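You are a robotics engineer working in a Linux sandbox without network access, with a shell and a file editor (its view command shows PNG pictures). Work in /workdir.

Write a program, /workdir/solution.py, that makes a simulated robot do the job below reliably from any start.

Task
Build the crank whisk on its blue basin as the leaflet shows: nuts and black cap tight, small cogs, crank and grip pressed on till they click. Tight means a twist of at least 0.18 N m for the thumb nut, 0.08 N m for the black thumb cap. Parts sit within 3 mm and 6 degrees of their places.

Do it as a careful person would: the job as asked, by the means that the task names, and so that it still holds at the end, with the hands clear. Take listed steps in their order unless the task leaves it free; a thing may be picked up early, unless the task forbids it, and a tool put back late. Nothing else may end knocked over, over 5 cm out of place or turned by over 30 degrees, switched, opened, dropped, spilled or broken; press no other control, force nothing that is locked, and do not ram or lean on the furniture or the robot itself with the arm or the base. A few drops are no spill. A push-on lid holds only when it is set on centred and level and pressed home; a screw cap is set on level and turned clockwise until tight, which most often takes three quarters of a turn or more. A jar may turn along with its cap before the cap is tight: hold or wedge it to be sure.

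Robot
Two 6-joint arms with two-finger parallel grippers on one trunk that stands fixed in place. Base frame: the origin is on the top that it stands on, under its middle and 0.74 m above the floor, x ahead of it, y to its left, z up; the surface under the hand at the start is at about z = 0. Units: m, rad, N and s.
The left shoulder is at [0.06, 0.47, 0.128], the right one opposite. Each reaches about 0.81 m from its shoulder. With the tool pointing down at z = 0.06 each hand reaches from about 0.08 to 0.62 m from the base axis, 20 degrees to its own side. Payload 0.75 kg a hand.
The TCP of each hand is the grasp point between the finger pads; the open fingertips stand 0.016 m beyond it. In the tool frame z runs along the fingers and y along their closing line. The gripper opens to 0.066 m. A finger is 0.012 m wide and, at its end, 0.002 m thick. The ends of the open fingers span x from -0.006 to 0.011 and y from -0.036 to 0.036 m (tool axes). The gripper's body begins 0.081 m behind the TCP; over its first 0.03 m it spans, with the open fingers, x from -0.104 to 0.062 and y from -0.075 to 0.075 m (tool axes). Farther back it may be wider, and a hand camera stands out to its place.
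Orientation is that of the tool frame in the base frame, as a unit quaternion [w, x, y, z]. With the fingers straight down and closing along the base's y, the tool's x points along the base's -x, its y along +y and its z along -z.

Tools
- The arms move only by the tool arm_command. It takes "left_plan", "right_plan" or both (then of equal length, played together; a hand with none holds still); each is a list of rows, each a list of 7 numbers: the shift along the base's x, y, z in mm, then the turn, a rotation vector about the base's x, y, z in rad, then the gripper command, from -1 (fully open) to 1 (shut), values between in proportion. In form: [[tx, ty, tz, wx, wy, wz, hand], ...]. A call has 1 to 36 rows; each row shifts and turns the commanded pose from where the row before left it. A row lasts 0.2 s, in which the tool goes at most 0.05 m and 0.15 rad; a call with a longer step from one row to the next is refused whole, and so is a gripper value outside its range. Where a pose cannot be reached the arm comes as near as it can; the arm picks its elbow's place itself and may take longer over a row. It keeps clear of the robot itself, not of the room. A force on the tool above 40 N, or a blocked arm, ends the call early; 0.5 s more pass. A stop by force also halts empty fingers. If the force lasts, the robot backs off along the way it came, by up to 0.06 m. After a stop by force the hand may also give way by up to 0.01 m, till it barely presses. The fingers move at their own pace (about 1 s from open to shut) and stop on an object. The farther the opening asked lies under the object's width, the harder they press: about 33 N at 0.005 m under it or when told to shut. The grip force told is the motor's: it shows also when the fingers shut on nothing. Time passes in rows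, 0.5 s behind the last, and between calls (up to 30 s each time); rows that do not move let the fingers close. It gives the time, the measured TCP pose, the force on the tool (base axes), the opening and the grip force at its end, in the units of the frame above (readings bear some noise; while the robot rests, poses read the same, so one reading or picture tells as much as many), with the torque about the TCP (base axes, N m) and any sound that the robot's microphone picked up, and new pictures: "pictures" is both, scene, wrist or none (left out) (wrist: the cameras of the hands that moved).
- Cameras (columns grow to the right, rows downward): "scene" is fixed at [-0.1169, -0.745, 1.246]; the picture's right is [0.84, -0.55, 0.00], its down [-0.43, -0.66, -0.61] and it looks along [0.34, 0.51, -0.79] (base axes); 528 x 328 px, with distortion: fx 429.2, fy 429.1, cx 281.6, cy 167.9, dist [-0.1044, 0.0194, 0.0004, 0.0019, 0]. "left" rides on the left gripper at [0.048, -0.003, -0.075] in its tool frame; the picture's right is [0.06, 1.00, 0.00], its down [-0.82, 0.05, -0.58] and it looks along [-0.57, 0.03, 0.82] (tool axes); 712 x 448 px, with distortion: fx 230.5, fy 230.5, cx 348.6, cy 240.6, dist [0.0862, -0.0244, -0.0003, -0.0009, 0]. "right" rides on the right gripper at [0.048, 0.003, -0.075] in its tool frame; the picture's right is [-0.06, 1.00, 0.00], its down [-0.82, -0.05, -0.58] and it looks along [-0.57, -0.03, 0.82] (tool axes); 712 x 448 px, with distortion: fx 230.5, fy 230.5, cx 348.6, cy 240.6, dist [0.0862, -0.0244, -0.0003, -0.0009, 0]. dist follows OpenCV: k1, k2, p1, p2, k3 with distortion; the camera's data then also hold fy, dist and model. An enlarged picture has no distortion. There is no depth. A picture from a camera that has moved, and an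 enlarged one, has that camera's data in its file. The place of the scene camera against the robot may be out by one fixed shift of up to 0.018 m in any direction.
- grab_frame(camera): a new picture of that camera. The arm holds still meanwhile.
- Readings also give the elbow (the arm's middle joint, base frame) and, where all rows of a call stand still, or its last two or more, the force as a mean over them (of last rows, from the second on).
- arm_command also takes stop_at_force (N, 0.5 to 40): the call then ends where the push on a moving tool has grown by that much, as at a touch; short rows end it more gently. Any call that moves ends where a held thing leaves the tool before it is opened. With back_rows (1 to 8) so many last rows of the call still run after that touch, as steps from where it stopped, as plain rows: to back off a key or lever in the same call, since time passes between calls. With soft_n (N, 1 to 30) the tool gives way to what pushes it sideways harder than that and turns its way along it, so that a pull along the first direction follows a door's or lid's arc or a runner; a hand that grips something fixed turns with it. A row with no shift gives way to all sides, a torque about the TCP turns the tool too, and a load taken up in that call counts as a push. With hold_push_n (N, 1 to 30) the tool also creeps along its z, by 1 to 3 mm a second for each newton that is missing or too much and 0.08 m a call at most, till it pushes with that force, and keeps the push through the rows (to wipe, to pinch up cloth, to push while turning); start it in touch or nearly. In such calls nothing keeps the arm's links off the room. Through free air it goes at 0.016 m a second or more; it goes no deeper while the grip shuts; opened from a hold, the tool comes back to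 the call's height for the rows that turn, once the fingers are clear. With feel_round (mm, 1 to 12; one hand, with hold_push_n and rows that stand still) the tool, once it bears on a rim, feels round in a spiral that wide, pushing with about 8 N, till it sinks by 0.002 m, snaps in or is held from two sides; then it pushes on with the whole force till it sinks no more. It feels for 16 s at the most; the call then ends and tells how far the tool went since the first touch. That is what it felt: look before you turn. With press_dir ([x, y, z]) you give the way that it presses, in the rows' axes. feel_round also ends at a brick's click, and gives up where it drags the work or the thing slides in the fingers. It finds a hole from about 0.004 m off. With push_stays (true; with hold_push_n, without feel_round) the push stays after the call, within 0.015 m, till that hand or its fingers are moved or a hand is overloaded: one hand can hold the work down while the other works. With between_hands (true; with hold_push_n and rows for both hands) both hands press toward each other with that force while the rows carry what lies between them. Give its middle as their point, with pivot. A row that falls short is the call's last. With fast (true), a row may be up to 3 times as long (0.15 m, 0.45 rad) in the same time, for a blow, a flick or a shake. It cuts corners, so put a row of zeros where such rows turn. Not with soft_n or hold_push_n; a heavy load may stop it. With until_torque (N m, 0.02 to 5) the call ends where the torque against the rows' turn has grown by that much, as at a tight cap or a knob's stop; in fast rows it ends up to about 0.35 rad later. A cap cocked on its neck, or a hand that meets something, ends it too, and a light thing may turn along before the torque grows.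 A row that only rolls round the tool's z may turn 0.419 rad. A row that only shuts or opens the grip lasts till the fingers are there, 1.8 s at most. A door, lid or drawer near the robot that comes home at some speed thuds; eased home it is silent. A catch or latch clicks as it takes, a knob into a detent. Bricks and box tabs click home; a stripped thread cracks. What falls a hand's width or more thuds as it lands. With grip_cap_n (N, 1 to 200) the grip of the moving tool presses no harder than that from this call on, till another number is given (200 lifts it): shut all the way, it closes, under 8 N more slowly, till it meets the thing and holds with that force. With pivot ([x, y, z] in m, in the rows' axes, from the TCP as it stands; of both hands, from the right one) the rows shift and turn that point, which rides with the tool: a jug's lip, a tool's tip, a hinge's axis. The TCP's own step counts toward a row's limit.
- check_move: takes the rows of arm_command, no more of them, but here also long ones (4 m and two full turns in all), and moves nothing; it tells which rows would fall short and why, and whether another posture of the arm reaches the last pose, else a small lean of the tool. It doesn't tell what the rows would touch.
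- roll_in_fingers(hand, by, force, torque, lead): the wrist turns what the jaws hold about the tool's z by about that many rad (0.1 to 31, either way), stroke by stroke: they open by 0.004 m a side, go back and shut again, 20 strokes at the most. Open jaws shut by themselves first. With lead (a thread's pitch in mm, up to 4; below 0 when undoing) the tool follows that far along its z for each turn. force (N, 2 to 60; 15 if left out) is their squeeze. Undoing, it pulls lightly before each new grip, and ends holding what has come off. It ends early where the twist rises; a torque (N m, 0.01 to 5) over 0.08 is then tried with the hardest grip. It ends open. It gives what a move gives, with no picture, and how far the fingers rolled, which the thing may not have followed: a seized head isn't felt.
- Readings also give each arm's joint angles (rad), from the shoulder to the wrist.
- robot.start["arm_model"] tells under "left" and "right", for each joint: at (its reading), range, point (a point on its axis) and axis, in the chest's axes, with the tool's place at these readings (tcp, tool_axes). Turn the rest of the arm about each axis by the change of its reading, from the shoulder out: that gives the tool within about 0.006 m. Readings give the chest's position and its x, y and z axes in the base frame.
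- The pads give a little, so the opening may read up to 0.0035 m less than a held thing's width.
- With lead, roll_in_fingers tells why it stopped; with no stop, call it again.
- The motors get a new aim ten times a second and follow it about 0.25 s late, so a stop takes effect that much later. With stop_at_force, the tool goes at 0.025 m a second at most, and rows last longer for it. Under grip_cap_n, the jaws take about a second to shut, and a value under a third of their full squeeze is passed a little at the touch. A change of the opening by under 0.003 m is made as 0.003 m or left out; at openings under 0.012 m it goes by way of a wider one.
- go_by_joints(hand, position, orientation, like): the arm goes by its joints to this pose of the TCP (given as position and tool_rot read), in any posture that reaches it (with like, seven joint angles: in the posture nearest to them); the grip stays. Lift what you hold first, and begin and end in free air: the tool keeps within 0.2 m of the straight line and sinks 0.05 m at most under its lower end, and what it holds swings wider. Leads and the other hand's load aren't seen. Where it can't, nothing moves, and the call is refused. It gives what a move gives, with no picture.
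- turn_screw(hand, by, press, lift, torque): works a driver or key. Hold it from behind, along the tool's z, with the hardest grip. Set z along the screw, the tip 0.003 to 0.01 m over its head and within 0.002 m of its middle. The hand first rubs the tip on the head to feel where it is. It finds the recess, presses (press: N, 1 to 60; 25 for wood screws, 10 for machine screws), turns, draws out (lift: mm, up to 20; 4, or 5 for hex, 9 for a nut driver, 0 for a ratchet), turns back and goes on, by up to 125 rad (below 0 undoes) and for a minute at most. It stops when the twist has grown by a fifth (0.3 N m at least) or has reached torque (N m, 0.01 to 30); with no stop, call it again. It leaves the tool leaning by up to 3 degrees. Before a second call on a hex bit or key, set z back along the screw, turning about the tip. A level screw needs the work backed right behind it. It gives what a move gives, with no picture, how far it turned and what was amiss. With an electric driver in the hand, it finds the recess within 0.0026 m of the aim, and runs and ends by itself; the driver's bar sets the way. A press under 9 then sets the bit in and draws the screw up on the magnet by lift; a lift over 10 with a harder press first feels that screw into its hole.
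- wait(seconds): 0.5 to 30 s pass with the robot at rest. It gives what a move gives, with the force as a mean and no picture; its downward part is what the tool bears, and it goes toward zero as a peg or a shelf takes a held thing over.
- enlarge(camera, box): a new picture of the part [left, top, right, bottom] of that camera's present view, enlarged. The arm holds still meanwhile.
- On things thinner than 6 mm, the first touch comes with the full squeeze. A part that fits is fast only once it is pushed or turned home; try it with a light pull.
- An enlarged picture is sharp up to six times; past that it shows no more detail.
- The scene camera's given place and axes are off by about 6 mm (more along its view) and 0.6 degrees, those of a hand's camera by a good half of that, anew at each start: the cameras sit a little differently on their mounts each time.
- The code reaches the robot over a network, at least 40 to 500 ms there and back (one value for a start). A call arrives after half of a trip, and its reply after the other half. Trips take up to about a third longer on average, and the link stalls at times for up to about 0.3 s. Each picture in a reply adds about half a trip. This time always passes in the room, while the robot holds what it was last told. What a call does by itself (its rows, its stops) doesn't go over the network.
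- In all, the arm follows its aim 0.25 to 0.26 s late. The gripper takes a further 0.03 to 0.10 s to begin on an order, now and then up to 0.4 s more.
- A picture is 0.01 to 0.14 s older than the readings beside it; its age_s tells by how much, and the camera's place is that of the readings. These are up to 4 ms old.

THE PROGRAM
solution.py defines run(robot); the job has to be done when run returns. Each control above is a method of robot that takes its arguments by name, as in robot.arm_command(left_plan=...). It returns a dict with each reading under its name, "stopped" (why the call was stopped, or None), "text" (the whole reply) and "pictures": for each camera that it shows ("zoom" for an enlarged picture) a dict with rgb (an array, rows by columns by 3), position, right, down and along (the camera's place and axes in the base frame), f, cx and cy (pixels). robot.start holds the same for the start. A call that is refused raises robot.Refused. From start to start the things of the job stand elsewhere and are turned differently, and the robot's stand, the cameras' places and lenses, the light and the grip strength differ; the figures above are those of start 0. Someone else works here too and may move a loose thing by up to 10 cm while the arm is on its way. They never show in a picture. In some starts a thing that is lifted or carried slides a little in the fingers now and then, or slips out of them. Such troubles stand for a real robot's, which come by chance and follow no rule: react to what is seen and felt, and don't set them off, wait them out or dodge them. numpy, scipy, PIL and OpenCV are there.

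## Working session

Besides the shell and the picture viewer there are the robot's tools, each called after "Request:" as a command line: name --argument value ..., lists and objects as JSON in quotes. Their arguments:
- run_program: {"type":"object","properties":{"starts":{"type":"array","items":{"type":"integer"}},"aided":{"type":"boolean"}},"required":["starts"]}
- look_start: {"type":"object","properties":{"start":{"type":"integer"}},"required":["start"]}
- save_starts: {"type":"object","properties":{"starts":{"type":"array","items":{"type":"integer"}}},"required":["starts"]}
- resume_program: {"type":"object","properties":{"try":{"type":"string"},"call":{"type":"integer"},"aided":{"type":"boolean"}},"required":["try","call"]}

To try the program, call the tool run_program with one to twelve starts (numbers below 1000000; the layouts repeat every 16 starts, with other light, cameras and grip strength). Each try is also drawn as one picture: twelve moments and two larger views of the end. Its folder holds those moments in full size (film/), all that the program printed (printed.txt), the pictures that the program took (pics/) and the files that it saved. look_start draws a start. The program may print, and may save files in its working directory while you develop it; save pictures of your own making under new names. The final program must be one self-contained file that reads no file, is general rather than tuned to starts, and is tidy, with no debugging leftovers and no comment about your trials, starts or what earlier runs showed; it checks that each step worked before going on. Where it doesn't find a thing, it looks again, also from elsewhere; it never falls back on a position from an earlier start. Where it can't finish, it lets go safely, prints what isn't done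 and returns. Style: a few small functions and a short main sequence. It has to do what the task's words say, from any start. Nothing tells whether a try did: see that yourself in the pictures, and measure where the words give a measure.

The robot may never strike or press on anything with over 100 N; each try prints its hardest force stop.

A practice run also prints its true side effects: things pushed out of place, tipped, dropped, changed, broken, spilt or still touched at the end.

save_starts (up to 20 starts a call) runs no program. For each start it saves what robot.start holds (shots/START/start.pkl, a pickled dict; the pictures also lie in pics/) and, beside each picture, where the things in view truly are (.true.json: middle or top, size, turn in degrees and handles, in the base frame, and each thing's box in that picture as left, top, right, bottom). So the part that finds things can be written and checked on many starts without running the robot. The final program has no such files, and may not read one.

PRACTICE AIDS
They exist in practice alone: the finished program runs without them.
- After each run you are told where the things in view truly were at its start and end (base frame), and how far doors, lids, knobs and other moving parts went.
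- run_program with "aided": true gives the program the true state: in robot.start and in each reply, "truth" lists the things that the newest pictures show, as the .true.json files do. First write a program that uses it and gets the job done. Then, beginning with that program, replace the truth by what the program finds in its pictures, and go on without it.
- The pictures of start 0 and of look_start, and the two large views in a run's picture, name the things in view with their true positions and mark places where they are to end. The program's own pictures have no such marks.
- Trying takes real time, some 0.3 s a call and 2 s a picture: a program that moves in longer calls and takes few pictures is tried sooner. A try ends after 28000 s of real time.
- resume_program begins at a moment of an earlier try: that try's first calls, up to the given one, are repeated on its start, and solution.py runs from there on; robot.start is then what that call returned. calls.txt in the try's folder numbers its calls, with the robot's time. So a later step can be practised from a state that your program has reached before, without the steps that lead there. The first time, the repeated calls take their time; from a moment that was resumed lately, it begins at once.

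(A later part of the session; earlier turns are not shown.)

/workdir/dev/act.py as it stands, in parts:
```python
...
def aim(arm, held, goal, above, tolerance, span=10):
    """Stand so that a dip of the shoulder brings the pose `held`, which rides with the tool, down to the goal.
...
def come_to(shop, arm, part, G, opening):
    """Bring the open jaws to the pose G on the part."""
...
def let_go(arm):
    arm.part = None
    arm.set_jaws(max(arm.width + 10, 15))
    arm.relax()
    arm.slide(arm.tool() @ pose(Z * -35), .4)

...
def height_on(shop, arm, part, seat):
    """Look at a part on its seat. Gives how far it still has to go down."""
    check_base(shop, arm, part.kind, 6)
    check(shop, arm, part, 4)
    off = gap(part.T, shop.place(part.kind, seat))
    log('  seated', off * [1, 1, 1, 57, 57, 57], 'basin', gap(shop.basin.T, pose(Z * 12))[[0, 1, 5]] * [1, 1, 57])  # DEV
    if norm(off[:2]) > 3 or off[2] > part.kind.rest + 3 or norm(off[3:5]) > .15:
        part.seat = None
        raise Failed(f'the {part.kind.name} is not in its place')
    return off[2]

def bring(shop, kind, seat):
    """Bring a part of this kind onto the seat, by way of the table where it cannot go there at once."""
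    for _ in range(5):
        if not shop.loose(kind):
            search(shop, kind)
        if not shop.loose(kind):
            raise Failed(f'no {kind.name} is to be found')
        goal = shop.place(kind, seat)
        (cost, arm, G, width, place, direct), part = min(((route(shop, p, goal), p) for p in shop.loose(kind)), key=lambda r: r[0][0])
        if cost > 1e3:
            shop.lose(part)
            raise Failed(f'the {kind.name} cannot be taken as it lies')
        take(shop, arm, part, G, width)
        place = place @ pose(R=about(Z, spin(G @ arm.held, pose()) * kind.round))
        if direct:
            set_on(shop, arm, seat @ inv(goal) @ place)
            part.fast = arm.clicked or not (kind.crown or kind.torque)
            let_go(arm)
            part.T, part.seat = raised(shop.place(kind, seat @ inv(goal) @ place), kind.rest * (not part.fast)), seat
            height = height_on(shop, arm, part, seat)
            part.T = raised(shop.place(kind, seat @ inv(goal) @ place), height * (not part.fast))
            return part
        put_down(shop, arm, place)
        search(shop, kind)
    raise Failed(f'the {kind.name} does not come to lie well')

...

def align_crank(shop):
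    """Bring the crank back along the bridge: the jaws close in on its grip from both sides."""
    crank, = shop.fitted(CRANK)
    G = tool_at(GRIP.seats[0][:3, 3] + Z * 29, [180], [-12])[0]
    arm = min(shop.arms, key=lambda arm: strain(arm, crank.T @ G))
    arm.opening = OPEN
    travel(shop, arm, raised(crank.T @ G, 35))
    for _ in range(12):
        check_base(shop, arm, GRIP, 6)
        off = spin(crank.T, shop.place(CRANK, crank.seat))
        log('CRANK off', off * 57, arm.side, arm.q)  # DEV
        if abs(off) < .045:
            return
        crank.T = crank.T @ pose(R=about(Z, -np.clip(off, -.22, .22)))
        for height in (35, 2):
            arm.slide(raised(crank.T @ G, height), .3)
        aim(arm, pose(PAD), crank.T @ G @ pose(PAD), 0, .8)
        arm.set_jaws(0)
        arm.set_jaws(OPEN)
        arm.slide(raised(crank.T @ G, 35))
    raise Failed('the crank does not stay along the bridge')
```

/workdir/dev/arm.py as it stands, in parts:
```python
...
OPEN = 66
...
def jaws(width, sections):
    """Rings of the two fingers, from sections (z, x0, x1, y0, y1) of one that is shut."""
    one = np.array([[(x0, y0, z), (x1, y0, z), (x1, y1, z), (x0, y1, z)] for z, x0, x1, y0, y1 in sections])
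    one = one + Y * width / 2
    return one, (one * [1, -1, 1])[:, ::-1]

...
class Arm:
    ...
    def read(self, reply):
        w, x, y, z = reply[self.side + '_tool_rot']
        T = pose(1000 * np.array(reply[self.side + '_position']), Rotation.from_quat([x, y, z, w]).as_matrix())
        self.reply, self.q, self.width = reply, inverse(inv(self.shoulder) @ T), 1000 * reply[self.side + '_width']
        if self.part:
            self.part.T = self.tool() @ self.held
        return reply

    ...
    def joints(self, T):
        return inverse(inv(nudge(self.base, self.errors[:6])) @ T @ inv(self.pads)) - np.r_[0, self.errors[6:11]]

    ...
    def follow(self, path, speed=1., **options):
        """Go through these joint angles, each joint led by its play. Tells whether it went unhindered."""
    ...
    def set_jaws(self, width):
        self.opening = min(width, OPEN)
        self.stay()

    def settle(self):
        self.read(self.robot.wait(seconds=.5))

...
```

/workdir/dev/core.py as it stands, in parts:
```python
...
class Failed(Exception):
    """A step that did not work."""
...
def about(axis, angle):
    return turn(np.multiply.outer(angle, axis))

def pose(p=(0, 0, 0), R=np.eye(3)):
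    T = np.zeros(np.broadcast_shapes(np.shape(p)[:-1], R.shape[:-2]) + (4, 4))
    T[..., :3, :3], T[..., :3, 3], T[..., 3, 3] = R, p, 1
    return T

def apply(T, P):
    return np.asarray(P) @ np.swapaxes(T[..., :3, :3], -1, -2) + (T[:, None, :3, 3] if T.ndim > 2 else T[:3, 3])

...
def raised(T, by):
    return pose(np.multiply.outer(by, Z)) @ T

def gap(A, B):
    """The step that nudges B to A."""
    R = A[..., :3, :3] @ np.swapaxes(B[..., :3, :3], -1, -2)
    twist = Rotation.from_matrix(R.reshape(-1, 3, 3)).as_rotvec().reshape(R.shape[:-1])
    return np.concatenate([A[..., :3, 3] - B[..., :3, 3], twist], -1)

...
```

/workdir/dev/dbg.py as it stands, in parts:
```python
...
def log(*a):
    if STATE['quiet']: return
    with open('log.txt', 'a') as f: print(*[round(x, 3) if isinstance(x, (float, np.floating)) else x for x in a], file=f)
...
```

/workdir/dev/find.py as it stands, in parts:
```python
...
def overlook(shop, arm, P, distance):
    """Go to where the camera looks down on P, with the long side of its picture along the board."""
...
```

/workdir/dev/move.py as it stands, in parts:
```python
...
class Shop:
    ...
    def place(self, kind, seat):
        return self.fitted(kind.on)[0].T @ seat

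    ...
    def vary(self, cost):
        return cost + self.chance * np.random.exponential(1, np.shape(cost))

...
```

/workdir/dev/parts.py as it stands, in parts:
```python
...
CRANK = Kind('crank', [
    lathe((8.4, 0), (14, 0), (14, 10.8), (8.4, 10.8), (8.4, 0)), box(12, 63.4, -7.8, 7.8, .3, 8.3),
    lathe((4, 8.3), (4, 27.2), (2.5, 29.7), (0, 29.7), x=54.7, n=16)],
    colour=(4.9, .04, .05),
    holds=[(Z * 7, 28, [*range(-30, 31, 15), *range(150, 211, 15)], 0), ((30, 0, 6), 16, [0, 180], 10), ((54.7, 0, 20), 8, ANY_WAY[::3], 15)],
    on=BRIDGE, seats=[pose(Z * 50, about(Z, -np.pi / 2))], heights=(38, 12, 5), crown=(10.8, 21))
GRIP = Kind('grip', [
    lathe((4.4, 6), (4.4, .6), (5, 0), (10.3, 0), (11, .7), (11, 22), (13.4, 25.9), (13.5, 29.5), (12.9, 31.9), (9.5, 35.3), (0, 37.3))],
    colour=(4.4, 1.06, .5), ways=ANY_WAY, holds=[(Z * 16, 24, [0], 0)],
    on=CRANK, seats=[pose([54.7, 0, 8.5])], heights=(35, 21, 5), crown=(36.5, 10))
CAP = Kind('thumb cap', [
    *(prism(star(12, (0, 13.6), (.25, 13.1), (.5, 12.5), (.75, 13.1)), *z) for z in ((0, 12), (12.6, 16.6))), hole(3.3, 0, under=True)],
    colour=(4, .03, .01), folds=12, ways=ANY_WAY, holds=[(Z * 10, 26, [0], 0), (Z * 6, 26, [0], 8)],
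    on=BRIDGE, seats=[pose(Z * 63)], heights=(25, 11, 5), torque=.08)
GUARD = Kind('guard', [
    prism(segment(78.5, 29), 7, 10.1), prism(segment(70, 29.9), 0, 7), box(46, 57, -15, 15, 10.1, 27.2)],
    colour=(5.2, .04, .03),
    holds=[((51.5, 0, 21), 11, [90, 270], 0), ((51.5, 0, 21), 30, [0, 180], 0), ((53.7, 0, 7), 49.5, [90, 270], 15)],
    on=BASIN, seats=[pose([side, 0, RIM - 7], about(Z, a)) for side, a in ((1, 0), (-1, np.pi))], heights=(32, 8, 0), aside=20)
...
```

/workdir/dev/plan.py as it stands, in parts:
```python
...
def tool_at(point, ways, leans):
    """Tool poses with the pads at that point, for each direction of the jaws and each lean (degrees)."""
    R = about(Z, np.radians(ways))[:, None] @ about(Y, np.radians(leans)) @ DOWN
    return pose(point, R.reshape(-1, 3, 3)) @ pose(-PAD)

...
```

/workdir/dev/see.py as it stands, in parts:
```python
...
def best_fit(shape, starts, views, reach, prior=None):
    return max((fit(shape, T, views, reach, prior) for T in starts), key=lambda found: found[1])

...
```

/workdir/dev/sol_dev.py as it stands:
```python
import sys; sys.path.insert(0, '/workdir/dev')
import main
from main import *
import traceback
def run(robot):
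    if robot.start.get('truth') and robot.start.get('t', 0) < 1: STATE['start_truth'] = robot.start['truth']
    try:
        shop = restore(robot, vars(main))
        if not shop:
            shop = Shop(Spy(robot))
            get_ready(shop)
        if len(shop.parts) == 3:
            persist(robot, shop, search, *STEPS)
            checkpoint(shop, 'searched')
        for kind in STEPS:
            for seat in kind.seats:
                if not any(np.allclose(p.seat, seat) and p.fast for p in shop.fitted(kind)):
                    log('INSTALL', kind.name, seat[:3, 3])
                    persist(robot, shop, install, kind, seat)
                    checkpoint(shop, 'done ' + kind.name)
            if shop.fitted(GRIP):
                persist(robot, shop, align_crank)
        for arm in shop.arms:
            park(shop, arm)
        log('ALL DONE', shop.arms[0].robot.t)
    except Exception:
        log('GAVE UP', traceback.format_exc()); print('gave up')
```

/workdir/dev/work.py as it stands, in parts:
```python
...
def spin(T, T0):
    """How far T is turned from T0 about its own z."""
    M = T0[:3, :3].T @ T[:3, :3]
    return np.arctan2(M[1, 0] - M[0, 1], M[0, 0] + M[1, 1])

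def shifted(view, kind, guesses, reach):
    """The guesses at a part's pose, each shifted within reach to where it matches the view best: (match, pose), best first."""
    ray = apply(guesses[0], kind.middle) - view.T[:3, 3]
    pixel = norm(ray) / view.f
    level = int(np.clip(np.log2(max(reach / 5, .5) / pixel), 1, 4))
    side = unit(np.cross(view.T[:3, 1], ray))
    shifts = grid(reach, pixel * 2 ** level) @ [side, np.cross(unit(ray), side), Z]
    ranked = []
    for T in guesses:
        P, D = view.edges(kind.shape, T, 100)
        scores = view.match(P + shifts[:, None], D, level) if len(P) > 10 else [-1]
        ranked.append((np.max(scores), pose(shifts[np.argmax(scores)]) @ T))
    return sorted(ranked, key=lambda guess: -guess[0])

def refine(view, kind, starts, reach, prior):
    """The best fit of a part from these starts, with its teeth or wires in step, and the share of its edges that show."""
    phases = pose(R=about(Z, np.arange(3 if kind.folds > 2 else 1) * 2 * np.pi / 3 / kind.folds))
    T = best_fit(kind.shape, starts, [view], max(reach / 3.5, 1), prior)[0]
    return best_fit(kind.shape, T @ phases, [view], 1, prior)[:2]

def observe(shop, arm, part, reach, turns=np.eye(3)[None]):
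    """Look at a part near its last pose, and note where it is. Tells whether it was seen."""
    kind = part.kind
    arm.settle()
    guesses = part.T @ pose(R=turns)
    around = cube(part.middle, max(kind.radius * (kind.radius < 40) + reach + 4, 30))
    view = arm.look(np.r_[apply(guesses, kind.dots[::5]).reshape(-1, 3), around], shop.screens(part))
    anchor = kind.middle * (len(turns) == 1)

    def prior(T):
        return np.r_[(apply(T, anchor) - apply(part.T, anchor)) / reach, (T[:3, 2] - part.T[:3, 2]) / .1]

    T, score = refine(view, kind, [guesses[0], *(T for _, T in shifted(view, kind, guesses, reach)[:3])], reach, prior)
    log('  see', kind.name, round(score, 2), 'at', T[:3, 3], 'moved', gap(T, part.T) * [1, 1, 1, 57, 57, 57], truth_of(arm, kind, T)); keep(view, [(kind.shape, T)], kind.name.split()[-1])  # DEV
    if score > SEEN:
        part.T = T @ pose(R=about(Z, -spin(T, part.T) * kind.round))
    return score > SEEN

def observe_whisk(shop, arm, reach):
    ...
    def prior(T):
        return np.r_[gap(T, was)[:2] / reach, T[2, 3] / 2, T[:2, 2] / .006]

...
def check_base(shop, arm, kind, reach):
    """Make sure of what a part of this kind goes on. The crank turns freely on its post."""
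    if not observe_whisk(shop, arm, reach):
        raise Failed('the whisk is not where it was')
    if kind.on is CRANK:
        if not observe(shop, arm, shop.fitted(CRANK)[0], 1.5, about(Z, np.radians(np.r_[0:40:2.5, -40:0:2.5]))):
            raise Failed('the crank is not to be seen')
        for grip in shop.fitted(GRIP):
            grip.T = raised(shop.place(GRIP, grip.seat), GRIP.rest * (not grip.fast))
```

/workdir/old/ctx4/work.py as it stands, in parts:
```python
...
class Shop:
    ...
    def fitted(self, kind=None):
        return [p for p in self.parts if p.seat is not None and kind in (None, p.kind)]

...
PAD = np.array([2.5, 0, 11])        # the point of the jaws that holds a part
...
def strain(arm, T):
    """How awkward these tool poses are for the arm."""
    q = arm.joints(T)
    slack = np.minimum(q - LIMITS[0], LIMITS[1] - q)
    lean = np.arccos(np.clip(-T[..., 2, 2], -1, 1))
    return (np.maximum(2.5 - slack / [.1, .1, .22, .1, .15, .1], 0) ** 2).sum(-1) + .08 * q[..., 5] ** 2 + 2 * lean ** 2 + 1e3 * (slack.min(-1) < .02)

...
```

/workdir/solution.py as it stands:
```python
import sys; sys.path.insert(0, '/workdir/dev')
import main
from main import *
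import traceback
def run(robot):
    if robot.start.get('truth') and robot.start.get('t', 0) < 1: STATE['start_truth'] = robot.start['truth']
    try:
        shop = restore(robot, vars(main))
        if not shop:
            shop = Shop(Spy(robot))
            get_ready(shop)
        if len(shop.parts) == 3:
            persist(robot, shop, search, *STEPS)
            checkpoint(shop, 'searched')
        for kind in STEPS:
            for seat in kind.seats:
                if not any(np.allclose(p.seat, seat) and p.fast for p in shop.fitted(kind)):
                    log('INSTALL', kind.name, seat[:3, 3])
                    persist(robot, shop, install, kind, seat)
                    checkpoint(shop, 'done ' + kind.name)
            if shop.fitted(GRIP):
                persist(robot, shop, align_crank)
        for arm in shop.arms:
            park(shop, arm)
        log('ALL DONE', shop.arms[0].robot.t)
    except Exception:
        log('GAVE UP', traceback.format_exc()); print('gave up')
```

View /tmp/m.png

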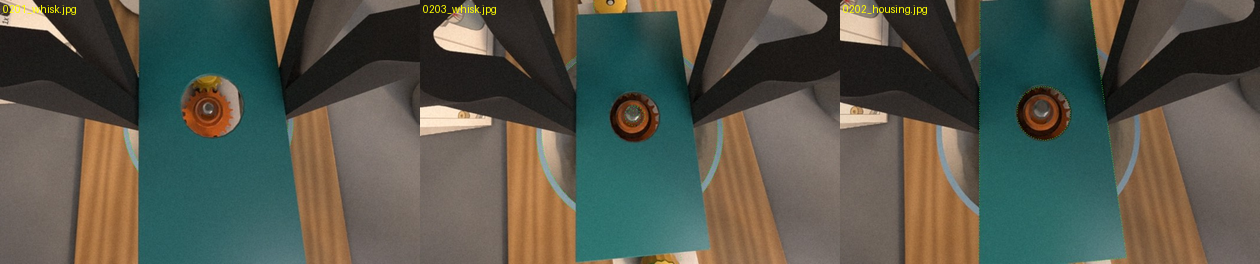

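```bash
cd /workdir; python3 - <<'E'
import re
def sub(f,a,b):
    s=open(f).read(); assert s.count(a)==1,(f,a,s.count(a)); open(f,'w').write(s.replace(a,b))
sub('dev/work.py','''def observe(shop, arm, part, reach, turns=np.eye(3)[None]):
    """Look at a part near its last pose, and note where it is. Tells whether it was seen."""
    kind = part.kind
    arm.settle()
    guesses = part.T @ pose(R=turns)
''','''def observe(shop, arm, part, reach, guesses=None):
    """Look at a part near its last pose, or near the guesses, and note where it is. Tells whether it was seen."""
    kind, guesses = part.kind, part.T[None] if guesses is None else guesses
    arm.settle()
''')
sub('dev/work.py','''    anchor = kind.middle * (len(turns) == 1)

    def prior(T):
        return np.r_[(apply(T, anchor) - apply(part.T, anchor)) / reach, (T[:3, 2] - part.T[:3, 2]) / .1]
''','''
    def prior(T):
        off = apply(T, kind.middle) - apply(guesses, kind.middle)
        return np.r_[off[norm(off, axis=1).argmin()] / reach, (T[:3, 2] - part.T[:3, 2]) / .1]
''')
sub('dev/work.py','''        return np.r_[gap(T, was)[:2] / reach, T[2, 3] / 2, T[:2, 2] / .006]''','''        return np.r_[gap(T, was)[[0, 1, 5]] * [1, 1, 500] / reach, T[2, 3] / 2, T[:2, 2] / .006]''')
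sub('dev/work.py','''        if not observe(shop, arm, shop.fitted(CRANK)[0], 1.5, about(Z, np.radians(np.r_[0:40:2.5, -40:0:2.5]))):
''','''        crank, = shop.fitted(CRANK)
        if not observe(shop, arm, crank, 1.5, swung(crank.T, np.radians(np.r_[0:40:2.5, -40:0:2.5]))):
''')
sub('dev/work.py','''def shifted(view''','''def swung(T, angle):
    """T, turned about its own z."""
    return T @ pose(R=about(Z, angle))

def shifted(view''')
sub('dev/work.py','''    phases = pose(R=about(Z, np.arange(3 if kind.folds > 2 else 1) * 2 * np.pi / 3 / kind.folds))
''','''    phases = np.arange(3 if kind.folds > 2 else 1) * 2 * np.pi / 3 / kind.folds
''')
sub('dev/work.py','best_fit(kind.shape, T @ phases, [view], 1, prior)','best_fit(kind.shape, swung(T, phases), [view], 1, prior)')
sub('dev/work.py','part.T = T @ pose(R=about(Z, -spin(T, part.T) * kind.round))','part.T = swung(T, -spin(T, part.T) * kind.round)')
sub('dev/act.py','place = place @ pose(R=about(Z, spin(G @ arm.held, pose()) * kind.round))','place = swung(place, spin(G @ arm.held, pose()) * kind.round)')
sub('dev/act.py','''            part.T, part.seat = raised(shop.place(kind, seat @ inv(goal) @ place), kind.rest * (not part.fast)), seat
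            height = height_on(shop, arm, part, seat)
            part.T = raised(shop.place(kind, seat @ inv(goal) @ place), height * (not part.fast))
''','''            part.T, part.seat = raised(shop.place(kind, seat), kind.rest * (not part.fast)), seat
            height = height_on(shop, arm, part, seat)
            part.T = raised(shop.place(kind, seat), height * (not part.fast))
''')
sub('dev/act.py','''or off[2] > part.kind.rest + 3 or norm''','''or not -4 < off[2] < part.kind.rest + 3 or norm''')
sub('dev/parts.py','holds=[(Z * 10, 26, [0], 0), (Z * 6, 26, [0], 8)]','holds=[(Z * 13, 26, [0], 0), (Z * 7, 26, [0], 8)]')
s=open('dev/act.py').read()
s=s[:s.index('def align_crank')]+'''def crank_angle(shop, arm):
    """Look for the grip all round the post. Gives how far the crank is turned from the line of the bridge."""
    (crank,), (grip,) = shop.fitted(CRANK), shop.fitted(GRIP)
    overlook(shop, arm, crank.T[:3, 3], 240)
    check_base(shop, arm, CRANK, 6)
    home = shop.place(CRANK, crank.seat)
    if not observe(shop, arm, grip, 3, swung(home, np.radians(np.arange(0, 360, 4))) @ grip.seat):
        raise Failed('the grip is not to be seen')
    angle = np.arctan2(*apply(inv(home), grip.middle)[1::-1])
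    crank.T, grip.T = swung(home, angle), swung(home, angle) @ grip.seat
    log('CRANK off', angle * 57, arm.side)  # DEV
    return angle

def align_crank(shop):
    """Turn the crank along the bridge, with its grip loose between the jaws."""
    (crank,), (grip,), arm = shop.fitted(CRANK), shop.fitted(GRIP), shop.arms[1]
    G = tool_at(Z * 29, [0, 180], np.arange(-30, 31, 6))
    for _ in range(8):
        angle = crank_angle(shop, arm)
        if abs(angle) < .05:
            return
        arcs = swung(crank.T, np.linspace(0, -np.clip(angle, -1, 1), 6)) @ grip.seat @ G[:, None]
        cost = shop.vary(np.array([np.maximum(strain(arm, arcs), strain(arm, raised(arcs, 35))).max(1) for arm in shop.arms]))
        a, g = np.unravel_index(cost.argmin(), cost.shape)
        arm = shop.arms[a]
        log('  swing', arm.side, cost[a, g], arcs[g, 0, :3, 2])  # DEV
        come_to(shop, arm, grip, G[g], OPEN)
        arm.set_jaws(34)
        arc = swung(shop.place(CRANK, crank.seat), np.linspace(angle, angle - np.clip(angle, -1, 1), 6)) @ grip.seat @ G[g]
        arm.follow(arm.joints(arc), .3)
        aim(arm, pose(PAD), arc[-1] @ pose(PAD), 0, .8)
        arm.set_jaws(0)
        let_go(arm)
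    raise Failed('the crank does not stay along the bridge')
'''
open('dev/act.py','w').write(s)
sub('dev/sol_dev.py','if shop.fitted(GRIP):','if kind in (CAP, GUARD):')
E
cp dev/sol_dev.py solution.py; grep -n 'CK done thumb cap' runs/032_start58/log.txt; sed -n 1,140p dev/core.py
```

```text
1190:== CK done thumb cap call 1311 t 1665.6
"""Lengths are in mm."""
from functools import lru_cache

import cv2
import numpy as np
from numpy.linalg import inv, norm
from scipy.spatial import ConvexHull, cKDTree
from scipy.spatial.transform import Rotation

X, Y, Z = np.eye(3)
from dbg import *  # DEV
cv2.setNumThreads(1)

class Failed(Exception):
    """A step that did not work."""

# ---------------------------------------------------------------- poses

def unit(v):
    return v / np.maximum(norm(v, axis=-1, keepdims=True), 1e-12)

def turn(rotvec):
    v = np.array(rotvec, float)
    return Rotation.from_rotvec(v.reshape(-1, 3)).as_matrix().reshape(v.shape + (3,))

def about(axis, angle):
    return turn(np.multiply.outer(angle, axis))

def pose(p=(0, 0, 0), R=np.eye(3)):
    T = np.zeros(np.broadcast_shapes(np.shape(p)[:-1], R.shape[:-2]) + (4, 4))
    T[..., :3, :3], T[..., :3, 3], T[..., 3, 3] = R, p, 1
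    return T

def apply(T, P):
    return np.asarray(P) @ np.swapaxes(T[..., :3, :3], -1, -2) + (T[:, None, :3, 3] if T.ndim > 2 else T[:3, 3])

def nudge(T, step):
    """T shifted by step[:3] and turned about its own origin by step[3:]."""
    return pose(T[..., :3, 3] + step[..., :3], turn(step[..., 3:]) @ T[..., :3, :3])

def raised(T, by):
    return pose(np.multiply.outer(by, Z)) @ T

def gap(A, B):
    """The step that nudges B to A."""
    R = A[..., :3, :3] @ np.swapaxes(B[..., :3, :3], -1, -2)
    twist = Rotation.from_matrix(R.reshape(-1, 3, 3)).as_rotvec().reshape(R.shape[:-1])
    return np.concatenate([A[..., :3, 3] - B[..., :3, 3], twist], -1)

def between(A, B, n):
    return nudge(A, np.linspace(0, gap(B, A), n))

def best_few(places, scores, n, apart):
    """Indices of the highest scores whose places lie apart."""
    chosen, scores = [], scores.copy()
    while len(chosen) < n and scores.max() > -np.inf:
        chosen.append(scores.argmax())
        scores[norm(places - places[chosen[-1]], axis=1) < apart] = -np.inf
    return chosen

# ---------------------------------------------------------------- shapes

def ring(r, z, x=0, y=0, n=32):
    a = np.arange(n) * 2 * np.pi / n
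    return np.c_[x + r * np.cos(a), y + r * np.sin(a), np.full(n, z)]

def lathe(*profile, x=0, y=0, n=32):
    """Rings of a turned body; the profile (r, z) runs out, up and in."""
    return np.array([ring(r, z, x, y, n) for r, z in profile])

def prism(corners, *heights):
    edge = np.array(corners, float)
    middle = np.tile(edge.mean(0), (len(edge), 1))
    rings = [(middle, heights[0]), *((edge, z) for z in heights), (middle, heights[-1])]
    return np.array([np.c_[c, np.full(len(c), z)] for c, z in rings])

def box(x0, x1, y0, y1, z0, z1):
    return prism([(x0, y0), (x1, y0), (x1, y1), (x0, y1)], z0, z1)

def star(count, *marks):
    """Corners of a toothed wheel; marks are (part of the pitch, radius)."""
    return [r * about(Z, 2 * np.pi * (k + part) / count)[:2, 0] for k in range(count) for part, r in marks]

def hole(r, z, x=0, y=0, under=False):
    return lathe((r, z), (0, z), x=x, y=y)[::-1 if under else 1]

def wire(r, *bends):
    """A round wire through these points (x, z)."""
    P = np.array([(x, 0, z) for x, z in bends])
    out = np.cross(Y, unit(np.gradient(P, axis=0)))
    return P[:, None] + ring(r, 0, n=11)[:, :2] @ np.stack([out, np.tile(Y, (len(P), 1))], 1)

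class Shape:
    """Bodies given as stacks of rings; keeps their faces and points along their edges."""
    def __init__(self, *bodies, spacing=1.5):
        quads, edges = [], []
        for g in bodies:
            nxt = np.roll(g, -1, 1)
            q = np.stack([g[:-1], nxt[:-1], nxt[1:], g[1:]], 2)
            n = unit(np.cross(q[:, :, 2] - q[:, :, 0], q[:, :, 3] - q[:, :, 1]))
            quads.append(np.concatenate([q, n[:, :, None]], 2).reshape(-1, 5, 3))
            rim = np.stack([g, nxt, np.r_[n[:1], n], np.r_[n, n[-1:]]], 2)
            side = np.stack([g[:-1], g[1:], np.roll(n, 1, 1), n], 2)
            open_end = np.zeros(rim.shape[:2], bool)
            open_end[[0, -1]] = True
            for e, sharp in ((rim, open_end), (side, False)):
                sharp = sharp | ((e[:, :, 2] * e[:, :, 3]).sum(-1) < .8)
                edges.append(np.c_[e.reshape(-1, 12), sharp.ravel()])
        quads, edges = np.concatenate(quads), np.concatenate(edges)
        self.faces, self.normals = quads[:, :4], quads[:, 4]
        run = edges[:, 3:6] - edges[:, :3]
        ends = np.cumsum(norm(run, axis=1))
        marks = np.arange(spacing / 2, ends[-1], spacing)
        k = np.searchsorted(ends, marks)
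        self.along = unit(run[k])
        self.points = edges[k, 3:6] - self.along * (ends[k] - marks)[:, None]
        self.n1, self.n2, self.sharp = edges[k, 6:9], edges[k, 9:12], edges[k, 12] > 0
        self.edge_of, self.raw, self.frac = k, edges, 1 - (ends[k] - marks) / norm(run[k], axis=1)  # DEV

    def hides(self, eye, P, margin=.7):
        """Which of the points P the shape hides from the eye."""
        Q = self.faces - eye
        height = (self.normals * Q[:, 0]).sum(1)
        front = height < 0
        Q, rays = Q[front], P - eye
        walls = np.cross(Q, np.roll(Q, -1, 1))
        inside = np.ones((len(P), len(Q)), bool)
        for k in range(4):
            inside &= rays @ walls[:, k].T <= 1e-6
        short = rays * (1 - margin / norm(rays, axis=1, keepdims=True))
        return (inside & (short @ self.normals[front].T < height[front])).any(1)

    def outline(self, eye):
        """Indices of the points that lie on a contour or a crease that faces the eye."""
        to_eye = eye - self.points
        a, b = (to_eye * self.n1).sum(1) > 0, (to_eye * self.n2).sum(1) > 0
        return np.flatnonzero((a != b) | (self.sharp & a))

# ---------------------------------------------------------------- pictures
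```

Request:
run_program --starts '[49,50,51,52,53,54]' --aided true

```text
start 49: the program ran to its end; ended at 268 s after 164 calls; force stops 0; side effects: none; picture: runs/033_start49/film.png
truly, at the start (base frame, m): eared whisking basin middle [0.345, 0.0, 0.072], turned -90.0 degrees; whisk bridge middle [0.335, 0.3, 0.061], turned -90.0 degrees; wire beater middle [0.48, 0.186, 0.068], turned 29.0 degrees; wire beater middle [0.422, 0.367, 0.068], turned 119.0 degrees; splash guard middle [0.457, -0.225, 0.027], turned -90.0 degrees; splash guard middle [0.367, -0.225, 0.027], turned -90.0 degrees; drive cog middle [0.221, -0.24, 0.038], turned 47.0 degrees; cog housing middle [0.455, -0.39, 0.026], turned -90.0 degrees; small cog middle [0.168, 0.069, 0.016], turned 101.0 degrees; thumb nut middle [0.409, 0.164, 0.02], turned -129.0 degrees; small cog middle [0.2, 0.02, 0.022], turned -44.0 degrees; thumb nut middle [0.214, 0.146, 0.02], turned 127.0 degrees; crank arm middle [0.281, -0.349, 0.027], turned -164.0 degrees; black thumb cap middle [0.25, 0.423, 0.021], turned -78.0 degrees; crank grip middle [0.29, -0.425, 0.024], turned -16.0 degrees; whisk board middle [0.345, 0.0, 0.016], turned -90.0 degrees
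truly, at the end (base frame, m): eared whisking basin middle [0.345, 0.0, 0.072], turned -90.0 degrees; whisk bridge middle [0.335, 0.3, 0.061], turned -90.0 degrees; wire beater middle [0.48, 0.186, 0.068], turned 29.0 degrees; wire beater middle [0.422, 0.367, 0.068], turned 119.0 degrees; splash guard middle [0.457, -0.225, 0.027], turned -90.0 degrees; splash guard middle [0.367, -0.225, 0.027], turned -90.0 degrees; drive cog middle [0.221, -0.24, 0.038], turned 47.0 degrees; cog housing middle [0.455, -0.39, 0.026], turned -90.0 degrees; small cog middle [0.168, 0.069, 0.016], turned 101.0 degrees; thumb nut middle [0.409, 0.164, 0.02], turned -129.0 degrees; small cog middle [0.2, 0.02, 0.022], turned -44.0 degrees; thumb nut middle [0.214, 0.146, 0.02], turned 127.0 degrees; crank arm middle [0.281, -0.349, 0.027], turned -164.0 degrees; black thumb cap middle [0.25, 0.423, 0.021], turned -78.0 degrees; crank grip middle [0.29, -0.425, 0.024], turned -16.0 degrees; whisk board middle [0.345, 0.0, 0.016], turned -90.0 degrees
gave up

start 50: the program ran to its end; ended at 224 s after 172 calls; force stops 0; side effects: none; picture: runs/033_start50/film.png
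truly, at the start (base frame, m): eared whisking basin middle [0.345, 0.05, 0.072], turned -90.0 degrees; whisk bridge middle [0.335, 0.35, 0.061], turned -90.0 degrees; wire beater middle [0.47, 0.219, 0.068], turned 6.0 degrees; wire beater middle [0.492, 0.338, 0.068], turned -115.0 degrees; splash guard middle [0.457, -0.175, 0.027], turned -90.0 degrees; splash guard middle [0.264, -0.215, 0.027], turned -65.0 degrees; drive cog middle [0.263, -0.429, 0.032], turned -6.0 degrees; cog housing middle [0.414, -0.33, 0.026], turned 58.0 degrees; small cog middle [0.326, -0.343, 0.022], turned 148.0 degrees; thumb nut middle [0.166, 0.249, 0.008], turned 165.0 degrees; small cog middle [0.218, 0.011, 0.022], turned -70.0 degrees; thumb nut middle [0.259, 0.438, 0.02], turned 59.0 degrees; crank arm middle [0.162, -0.112, 0.019], turned 88.0 degrees; black thumb cap middle [0.41, 0.389, 0.021], turned -67.0 degrees; crank grip middle [0.232, -0.365, 0.024], turned -82.0 degrees; whisk board middle [0.345, 0.05, 0.016], turned -90.0 degrees
truly, at the end (base frame, m): eared whisking basin middle [0.345, 0.05, 0.072], turned -90.0 degrees; whisk bridge middle [0.335, 0.35, 0.061], turned -90.0 degrees; wire beater middle [0.47, 0.219, 0.068], turned 6.0 degrees; wire beater middle [0.492, 0.338, 0.068], turned -115.0 degrees; splash guard middle [0.457, -0.175, 0.027], turned -90.0 degrees; splash guard middle [0.264, -0.215, 0.027], turned -65.0 degrees; drive cog middle [0.263, -0.429, 0.032], turned -6.0 degrees; cog housing middle [0.414, -0.33, 0.026], turned 58.0 degrees; small cog middle [0.326, -0.343, 0.022], turned 148.0 degrees; thumb nut middle [0.166, 0.249, 0.008], turned 165.0 degrees; small cog middle [0.218, 0.011, 0.022], turned -70.0 degrees; thumb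 nut middle [0.259, 0.438, 0.02], turned 59.0 degrees; crank arm middle [0.162, -0.112, 0.019], turned 88.0 degrees; black thumb cap middle [0.41, 0.389, 0.021], turned -67.0 degrees; crank grip middle [0.232, -0.365, 0.024], turned -82.0 degrees; whisk board middle [0.345, 0.05, 0.016], turned -90.0 degrees
gave up

start 51: the program ran to its end; ended at 256 s after 173 calls; force stops 0; side effects: none; picture: runs/033_start51/film.png
truly, at the start (base frame, m): eared whisking basin middle [0.345, 0.0, 0.072], turned -90.0 degrees; whisk bridge middle [0.335, 0.3, 0.061], turned -90.0 degrees; wire beater middle [0.468, 0.19, 0.068], turned -53.0 degrees; wire beater middle [0.06, 0.279, 0.022], turned -111.0 degrees; splash guard middle [0.457, -0.225, 0.027], turned -90.0 degrees; splash guard middle [0.367, -0.225, 0.027], turned -90.0 degrees; drive cog middle [0.273, -0.48, 0.032], turned -87.0 degrees; cog housing middle [0.443, -0.435, 0.026], turned -69.0 degrees; small cog middle [0.184, -0.241, 0.022], turned 116.0 degrees; thumb nut middle [0.183, -0.051, 0.02], turned -139.0 degrees; small cog middle [0.231, -0.121, 0.022], turned 86.0 degrees; thumb nut middle [0.417, 0.356, 0.02], turned 2.0 degrees; crank arm middle [0.349, -0.433, 0.027], turned -61.0 degrees; black thumb cap middle [0.215, 0.386, 0.021], turned -36.0 degrees; crank grip middle [0.289, -0.35, 0.024], turned 84.0 degrees; whisk board middle [0.345, 0.0, 0.016], turned -90.0 degrees
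truly, at the end (base frame, m): eared whisking basin middle [0.345, 0.0, 0.072], turned -90.0 degrees; whisk bridge middle [0.335, 0.3, 0.061], turned -90.0 degrees; wire beater middle [0.468, 0.19, 0.068], turned -53.0 degrees; wire beater middle [0.06, 0.279, 0.022], turned -111.0 degrees; splash guard middle [0.457, -0.225, 0.027], turned -90.0 degrees; splash guard middle [0.367, -0.225, 0.027], turned -90.0 degrees; drive cog middle [0.273, -0.48, 0.032], turned -87.0 degrees; cog housing middle [0.443, -0.435, 0.026], turned -69.0 degrees; small cog middle [0.184, -0.241, 0.022], turned 116.0 degrees; thumb nut middle [0.183, -0.051, 0.02], turned -139.0 degrees; small cog middle [0.231, -0.121, 0.022], turned 86.0 degrees; thumb nut middle [0.417, 0.356, 0.02], turned 2.0 degrees; crank arm middle [0.349, -0.433, 0.027], turned -61.0 degrees; black thumb cap middle [0.215, 0.386, 0.021], turned -36.0 degrees; crank grip middle [0.289, -0.35, 0.024], turned 84.0 degrees; whisk board middle [0.345, 0.0, 0.016], turned -90.0 degrees
gave up

start 52: the program ran to its end; ended at 263 s after 167 calls; force stops 0; side effects: none; picture: runs/033_start52/film.png
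truly, at the start (base frame, m): eared whisking basin middle [0.345, 0.0, 0.072], turned -90.0 degrees; whisk bridge middle [0.335, 0.3, 0.061], turned -90.0 degrees; wire beater middle [0.48, 0.208, 0.068], turned -153.0 degrees; wire beater middle [0.487, 0.342, 0.068], turned -55.0 degrees; splash guard middle [0.426, -0.268, 0.027], turned 100.0 degrees; splash guard middle [0.191, -0.214, 0.027], turned -104.0 degrees; drive cog middle [0.338, -0.237, 0.038], turned 146.0 degrees; cog housing middle [0.441, -0.474, 0.023], turned 7.0 degrees; small cog middle [0.192, -0.017, 0.022], turned -162.0 degrees; thumb nut middle [0.31, -0.145, 0.02], turned 4.0 degrees; small cog middle [0.395, -0.158, 0.022], turned -128.0 degrees; thumb nut middle [0.273, 0.249, 0.02], turned 59.0 degrees; crank arm middle [0.321, -0.319, 0.027], turned 115.0 degrees; black thumb cap middle [0.233, 0.055, 0.021], turned -47.0 degrees; crank grip middle [0.228, -0.334, 0.024], turned 90.0 degrees; whisk board middle [0.345, 0.0, 0.016], turned -90.0 degrees
truly, at the end (base frame, m): eared whisking basin middle [0.345, 0.0, 0.072], turned -90.0 degrees; whisk bridge middle [0.335, 0.3, 0.061], turned -90.0 degrees; wire beater middle [0.48, 0.208, 0.068], turned -153.0 degrees; wire beater middle [0.487, 0.342, 0.068], turned -55.0 degrees; splash guard middle [0.426, -0.268, 0.027], turned 100.0 degrees; splash guard middle [0.191, -0.214, 0.027], turned -104.0 degrees; drive cog middle [0.338, -0.237, 0.038], turned 146.0 degrees; cog housing middle [0.441, -0.474, 0.023], turned 7.0 degrees; small cog middle [0.192, -0.017, 0.022], turned -162.0 degrees; thumb nut middle [0.31, -0.145, 0.02], turned 4.0 degrees; small cog middle [0.395, -0.158, 0.022], turned -128.0 degrees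; thumb nut middle [0.273, 0.249, 0.02], turned 59.0 degrees; crank arm middle [0.321, -0.319, 0.027], turned 115.0 degrees; black thumb cap middle [0.233, 0.055, 0.021], turned -47.0 degrees; crank grip middle [0.228, -0.334, 0.024], turned 90.0 degrees; whisk board middle [0.345, 0.0, 0.016], turned -90.0 degrees
gave up

start 53: the program ran to its end; ended at 297 s after 172 calls; force stops 0; side effects: none; picture: runs/033_start53/film.png
truly, at the start (base frame, m): eared whisking basin middle [0.345, 0.0, 0.072], turned -90.0 degrees; whisk bridge middle [0.335, 0.3, 0.061], turned -90.0 degrees; wire beater middle [0.488, 0.065, 0.068], turned -14.0 degrees; wire beater middle [0.469, 0.394, 0.068], turned -90.0 degrees; splash guard middle [0.457, -0.225, 0.027], turned -90.0 degrees; splash guard middle [0.378, -0.252, 0.027], turned 94.0 degrees; drive cog middle [0.274, -0.279, 0.038], turned 118.0 degrees; cog housing middle [0.284, -0.431, 0.026], turned -120.0 degrees; small cog middle [0.203, 0.077, 0.022], turned -60.0 degrees; thumb nut middle [0.184, 0.136, 0.02], turned -35.0 degrees; small cog middle [0.453, -0.474, 0.01], turned -29.0 degrees; crank arm middle [0.192, -0.246, 0.027], turned 118.0 degrees; black thumb cap middle [0.533, 0.277, 0.013], turned 98.0 degrees; crank grip middle [0.198, -0.129, 0.025], turned -52.0 degrees; whisk board middle [0.345, 0.0, 0.016], turned -90.0 degrees; whisk leaflet middle [0.626, -0.27, 0.133], turned -90.0 degrees
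truly, at the end (base frame, m): eared whisking basin middle [0.345, 0.0, 0.072], turned -90.0 degrees; whisk bridge middle [0.335, 0.3, 0.061], turned -90.0 degrees; wire beater middle [0.488, 0.065, 0.068], turned -14.0 degrees; wire beater middle [0.469, 0.394, 0.068], turned -90.0 degrees; splash guard middle [0.457, -0.225, 0.027], turned -90.0 degrees; splash guard middle [0.378, -0.252, 0.027], turned 94.0 degrees; drive cog middle [0.274, -0.279, 0.038], turned 118.0 degrees; cog housing middle [0.284, -0.431, 0.026], turned -120.0 degrees; small cog middle [0.203, 0.077, 0.022], turned -60.0 degrees; thumb nut middle [0.184, 0.136, 0.02], turned -35.0 degrees; small cog middle [0.453, -0.474, 0.01], turned -29.0 degrees; thumb nut middle [0.184, 0.327, 0.02], turned 113.0 degrees; crank arm middle [0.192, -0.246, 0.027], turned 118.0 degrees; black thumb cap middle [0.533, 0.277, 0.013], turned 98.0 degrees; crank grip middle [0.198, -0.129, 0.025], turned -52.0 degrees; whisk board middle [0.345, 0.0, 0.016], turned -90.0 degrees
gave up

start 54: the program ran to its end; ended at 266 s after 175 calls; force stops 0; side effects: none; picture: runs/033_start54/film.png
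truly, at the start (base frame, m): eared whisking basin middle [0.345, 0.0, 0.072], turned -90.0 degrees; whisk bridge middle [0.335, 0.3, 0.061], turned -90.0 degrees; wire beater middle [0.502, 0.123, 0.068], turned 37.0 degrees; wire beater middle [0.417, 0.39, 0.068], turned 62.0 degrees; splash guard middle [0.457, -0.225, 0.027], turned -90.0 degrees; splash guard middle [0.346, -0.253, 0.027], turned -95.0 degrees; drive cog middle [0.403, -0.484, 0.031], turned -39.0 degrees; cog housing middle [0.359, -0.394, 0.026], turned 12.0 degrees; small cog middle [0.232, 0.015, 0.022], turned 140.0 degrees; thumb nut middle [0.192, 0.082, 0.02], turned -151.0 degrees; small cog middle [0.491, -0.378, 0.022], turned -169.0 degrees; thumb nut middle [0.425, 0.21, 0.02], turned -42.0 degrees; crank arm middle [0.2, -0.218, 0.027], turned 135.0 degrees; black thumb cap middle [0.209, 0.429, 0.021], turned -58.0 degrees; crank grip middle [0.293, -0.279, 0.024], turned -20.0 degrees; whisk board middle [0.345, 0.0, 0.016], turned -90.0 degrees
truly, at the end (base frame, m): eared whisking basin middle [0.345, 0.0, 0.072], turned -90.0 degrees; whisk bridge middle [0.335, 0.3, 0.061], turned -90.0 degrees; wire beater middle [0.502, 0.123, 0.068], turned 37.0 degrees; wire beater middle [0.417, 0.39, 0.068], turned 62.0 degrees; splash guard middle [0.457, -0.225, 0.027], turned -90.0 degrees; splash guard middle [0.346, -0.253, 0.027], turned -95.0 degrees; drive cog middle [0.403, -0.484, 0.031], turned -39.0 degrees; cog housing middle [0.359, -0.394, 0.026], turned 12.0 degrees; small cog middle [0.232, 0.015, 0.022], turned 140.0 degrees; thumb nut middle [0.192, 0.082, 0.02], turned -151.0 degrees; small cog middle [0.491, -0.378, 0.022], turned -169.0 degrees; thumb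 nut middle [0.425, 0.21, 0.02], turned -42.0 degrees; crank arm middle [0.2, -0.218, 0.027], turned 135.0 degrees; black thumb cap middle [0.209, 0.429, 0.021], turned -58.0 degrees; crank grip middle [0.293, -0.279, 0.024], turned -20.0 degrees; whisk board middle [0.345, 0.0, 0.016], turned -90.0 degrees
gave up
```

```bash
cd /workdir; tail -12 runs/033_start49/log.txt | cut -c1-200
```

```text
  File "/workdir/dev/see.py", line 16, in <genexpr>
    return max((fit(shape, T, views, reach, prior) for T in starts), key=lambda found: found[1])
                ~~~^^^^^^^^^^^^^^^^^^^^^^^^^^^^^^^
  File "/workdir/dev/core.py", line 241, in fit
    r0 = prior(T)
  File "/workdir/dev/work.py", line 45, in prior
    return np.r_[off[norm(off, axis=1).argmin()] / reach, (T[:3, 2] - part.T[:3, 2]) / .1]
           ~~~~~^^^^^^^^^^^^^^^^^^^^^^^^^^^^^^^^^^^^^^^^^^^^^^^^^^^^^^^^^^^^^^^^^^^^^^^^^^
    res = self.concatenate(tuple(objs), axis=axis)
ValueError: all the input arrays must have same number of dimensions, but the array at index 0 has 2 dimension(s) and the array at index 1 has 1 dimension(s)
```

```bash
cd /workdir; python3 - <<'E'
s=open('dev/work.py').read()
s=s.replace("off = apply(T, kind.middle) - apply(guesses, kind.middle)","off = ((T - guesses) @ pose(kind.middle))[:, :3, 3]")
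open('dev/work.py','w').write(s)
E
cat dev/sv.py; ls runs/032_start58/pics | tail -5; sed -n 140,225p dev/core.py
```

```text
import sys; sys.path.insert(0,'/workdir/dev')
import main
from main import *
import glob
from mont import mont
STATE['quiet']=True
RUNS={int(d.split('start')[1]):d for d in glob.glob('/workdir/runs/029_*')+glob.glob('/workdir/runs/030_*')}
def load(pattern): return unpickle(sorted(glob.glob(pattern), key=os.path.getmtime)[-1], vars(main))
def unpack(d):
    v=View(cv2.imdecode(d['png'],1),d['f'],d['centre'],d['T'],[(Shape(*jaws(d['width'],FINGER_HULL),spacing=20),d['tool'])]); v.q=d['q']; return v
def old_shop(st):
    d = pickle.load(open(glob.glob(RUNS[st]+'/ck/*.pkl')[0], 'rb')); shop = Shop.__new__(Shop); shop.arms = []; shop.chance=0
    for ad in d['arms']:
        a = Arm.__new__(Arm); a.__dict__.update(ad); a.part=None; a.opening=OPEN; shop.arms.append(a)
    shop.basin, shop.leaflet = Part(BASIN, pose(Z * BOARD_TOP), pose()), Part(LEAFLET, pose([283, -270, 0]))
    shop.parts = [shop.basin, shop.leaflet, Part(STANDS, pose(Z * BOARD_TOP))]
    return shop
def survey(st):
    S=pickle.load(open(RUNS[st]+'/survey.pkl','rb')); shop=old_shop(st)
    T0=shop.leaflet.T; shop.leaflet.T=best_fit(LEAFLET.shape,pose(np.outer(np.arange(-80,81,16),Y))@T0,[unpack(d) for d in S['data'] if d['tag']=='patch' and d['k'] in (7,8)],8,lambda T: gap(T,T0)/[10,200,2,.01,.01,.03])[0]
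    Ri=inv(S['room']); things={}
    for tr in [S['truth']]+[d['truth'] for d in S['data']]:
        for t in tr:
            if t['name'] in NAMES:
                c=apply(Ri,np.array(t['centre'])*1000)
                if not any(k[0]==t['name'] and norm(c-things[k][1])<25 for k in things): things[(t['name'],len(things))]=([x for x in STEPS if KNAME[x.name]==t['name']][0],c,t)
    return shop,S['data'],list(things.values())
import json, re
def rundir(st): return sorted(glob.glob(f'/workdir/runs/*_start{st}'))[-1]
def replay(d, k, arm, width=66):
    f = sorted(glob.glob(d + '/pics/*zoom.json'), key=lambda f: int(os.path.basename(f).split('_')[0]))[k - 1]; j = json.load(open(f))
    q = inverse(inv(arm.shoulder) @ camera_pose(j) @ inv(arm.mount))
    v = View(cv2.imread(f[:-4] + 'png')[:, :, ::-1].copy(), j['f'], (j['cx'], j['cy']), arm.camera(q, arm.errors), [(Shape(*jaws(width, FINGER_HULL), spacing=20), arm.tool(q))]); v.q = q
    return v
def events(d, pat):
    L = [re.sub(r' +', ' ', l).replace('[ ', '[') for l in open(d + '/log.txt')]
    return [(l, int(re.search(r'\d+', L[i + 1])[0])) for i, l in enumerate(L[:-1]) if re.search(pat, l) and L[i + 1].startswith(' [k')]
956_zoom.png
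960_zoom.json
960_zoom.png
961_zoom.json
961_zoom.png

def pyramid(image):
    levels = [image]
    for _ in range(4):
        levels.append(cv2.pyrDown(levels[-1]))
    return levels

def disc(radius):
    return cv2.getStructuringElement(cv2.MORPH_ELLIPSE, (2 * int(radius) + 1,) * 2)

class View:
    """A picture without distortion, and the pose of its camera."""
    def __init__(self, rgb, f, centre, T, screens=()):
        self.rgb, self.f, self.centre, self.T, self.screens = rgb, f, np.array(centre), T, list(screens)
        log = np.log(rgb.astype(np.float32) + 12)
        mix = np.float32([[.33, .34, .33], [1, -1, 0], [.4, .4, -.8]])
        self.levels, self.grain = pyramid(cv2.transform(log, mix)), None

    def pixels(self, P):
        C = apply(inv(self.T), P)
        return C[..., :2] / np.maximum(C[..., 2:], 1) * self.f + self.centre

    def inside(self, uv, margin=3):
        return ((uv > margin) & (uv < np.array(self.rgb.shape[1::-1]) - margin)).all(-1)

    def ground(self, uv, z):
        """Where the rays through these pixels come down to the height z."""
        rays = np.concatenate([(uv - self.centre) / self.f, np.ones_like(uv[..., :1])], -1) @ self.T[:3, :3].T
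        return self.T[:3, 3] + rays * ((z - self.T[2, 3]) / np.minimum(rays[..., 2], -.01))[..., None]

    def covered(self, things, margin):
        """Mask of the pixels within a margin of these (shape, pose)."""
        mask = np.zeros(self.rgb.shape[:2], np.uint8)
        for shape, T in things:
            for face in np.int32(self.pixels(apply(T, shape.faces.reshape(-1, 3)))).reshape(-1, 4, 2):
                cv2.fillConvexPoly(mask, face, 1)
        return cv2.dilate(mask, disc(margin)) > 0

    def edges(self, shape, T, most=400):
        """Points and directions of the edges of the shape at T that show in this picture."""
        eye = apply(inv(T), self.T[:3, 3])
        k = shape.outline(eye)
        k = k[self.inside(self.pixels(apply(T, shape.points[k])))]
        length = np.cumsum(norm(np.cross(shape.along[k], unit(shape.points[k] - eye)), axis=1))
        k = k[np.diff(np.floor(length / max(1, len(k) / most / 2)), prepend=0) > 0]
        k = k[~shape.hides(eye, shape.points[k])]
        for other, at in self.screens:
            k = k[~other.hides(apply(inv(at), self.T[:3, 3]), apply(inv(at) @ T, shape.points[k]))]
        self.last_k = k  # DEV
        return apply(T, shape.points[k]), shape.along[k] @ T[:3, :3].T

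    def match(self, P, D, level):
        """How well each set of edge points P with directions D lies along the picture's edges."""
        if not self.grain:
            gx, gy = (cv2.Sobel(self.levels[0], -1, *d, scale=.25) for d in ((1, 0), (0, 1)))
            xx, yy, xy = (gx * gx).sum(2), (gy * gy).sum(2), (gx * gy).sum(2)
            self.grain = pyramid(np.dstack([yy - xx, -2 * xy]) / (xx + yy + .12 ** 2)[..., None])
        uv = self.pixels(P)
        u, v = np.moveaxis(unit(self.pixels(P + .1 * D) - uv), -1, 0)
        g = cv2.remap(self.grain[level], np.float32(uv / 2 ** level), None, cv2.INTER_LINEAR)
        return (g[..., 0] * (u * u - v * v) + g[..., 1] * 2 * u * v).mean(-1)

    def profile(self, P, D, level, reach):
        """Where edges lie across the model's edges, and how these offsets follow a shift of P.

        Gives offsets (pixels of that level), their strengths and the gradient of the offset."""
        uv, scale = self.pixels(P), 2 ** level
        along = unit(self.pixels(P + .1 * D) - uv)
        across = along[:, ::-1] * [1, -1]
        steps = np.arange(-reach - 2, reach + 3)
        line = uv[:, None] / scale + steps[:, None] * across[:, None]
        colour = sum(cv2.remap(self.levels[level], np.float32(line + t * along[:, None]), None,
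                               cv2.INTER_LINEAR, borderMode=cv2.BORDER_REPLICATE) for t in (-3, -1.5, 0, 1.5, 3)) / 5
        g = norm(colour[:, 2:] - colour[:, :-2], axis=2)
        before, here, after = g[:, :-2], g[:, 1:-1], g[:, 2:]
        peak = (here > before) & (here >= after)
        offsets = steps[2:-2] + peak * .5 * (after - before) / np.maximum(2 * here - before - after, 1e-6)
        strength = peak * here ** 2 / (here ** 2 + .08 ** 2)
        shift = np.stack([((self.pixels(P + .01 * e) - uv) * across).sum(1) for e in np.eye(3)], 1) * 100 / scale
        return offsets, strength, shift

def fit(shape, T, views, reach, prior=None, rounds=2):
    """Pose of the shape near T whose edges lie on those in the views.

    reach: how far off (mm) the edges may be at first. prior(T): residuals that the pose has to keep small.
    Gives the pose, the share of the edges found, and the information matrix of the pose."""
```

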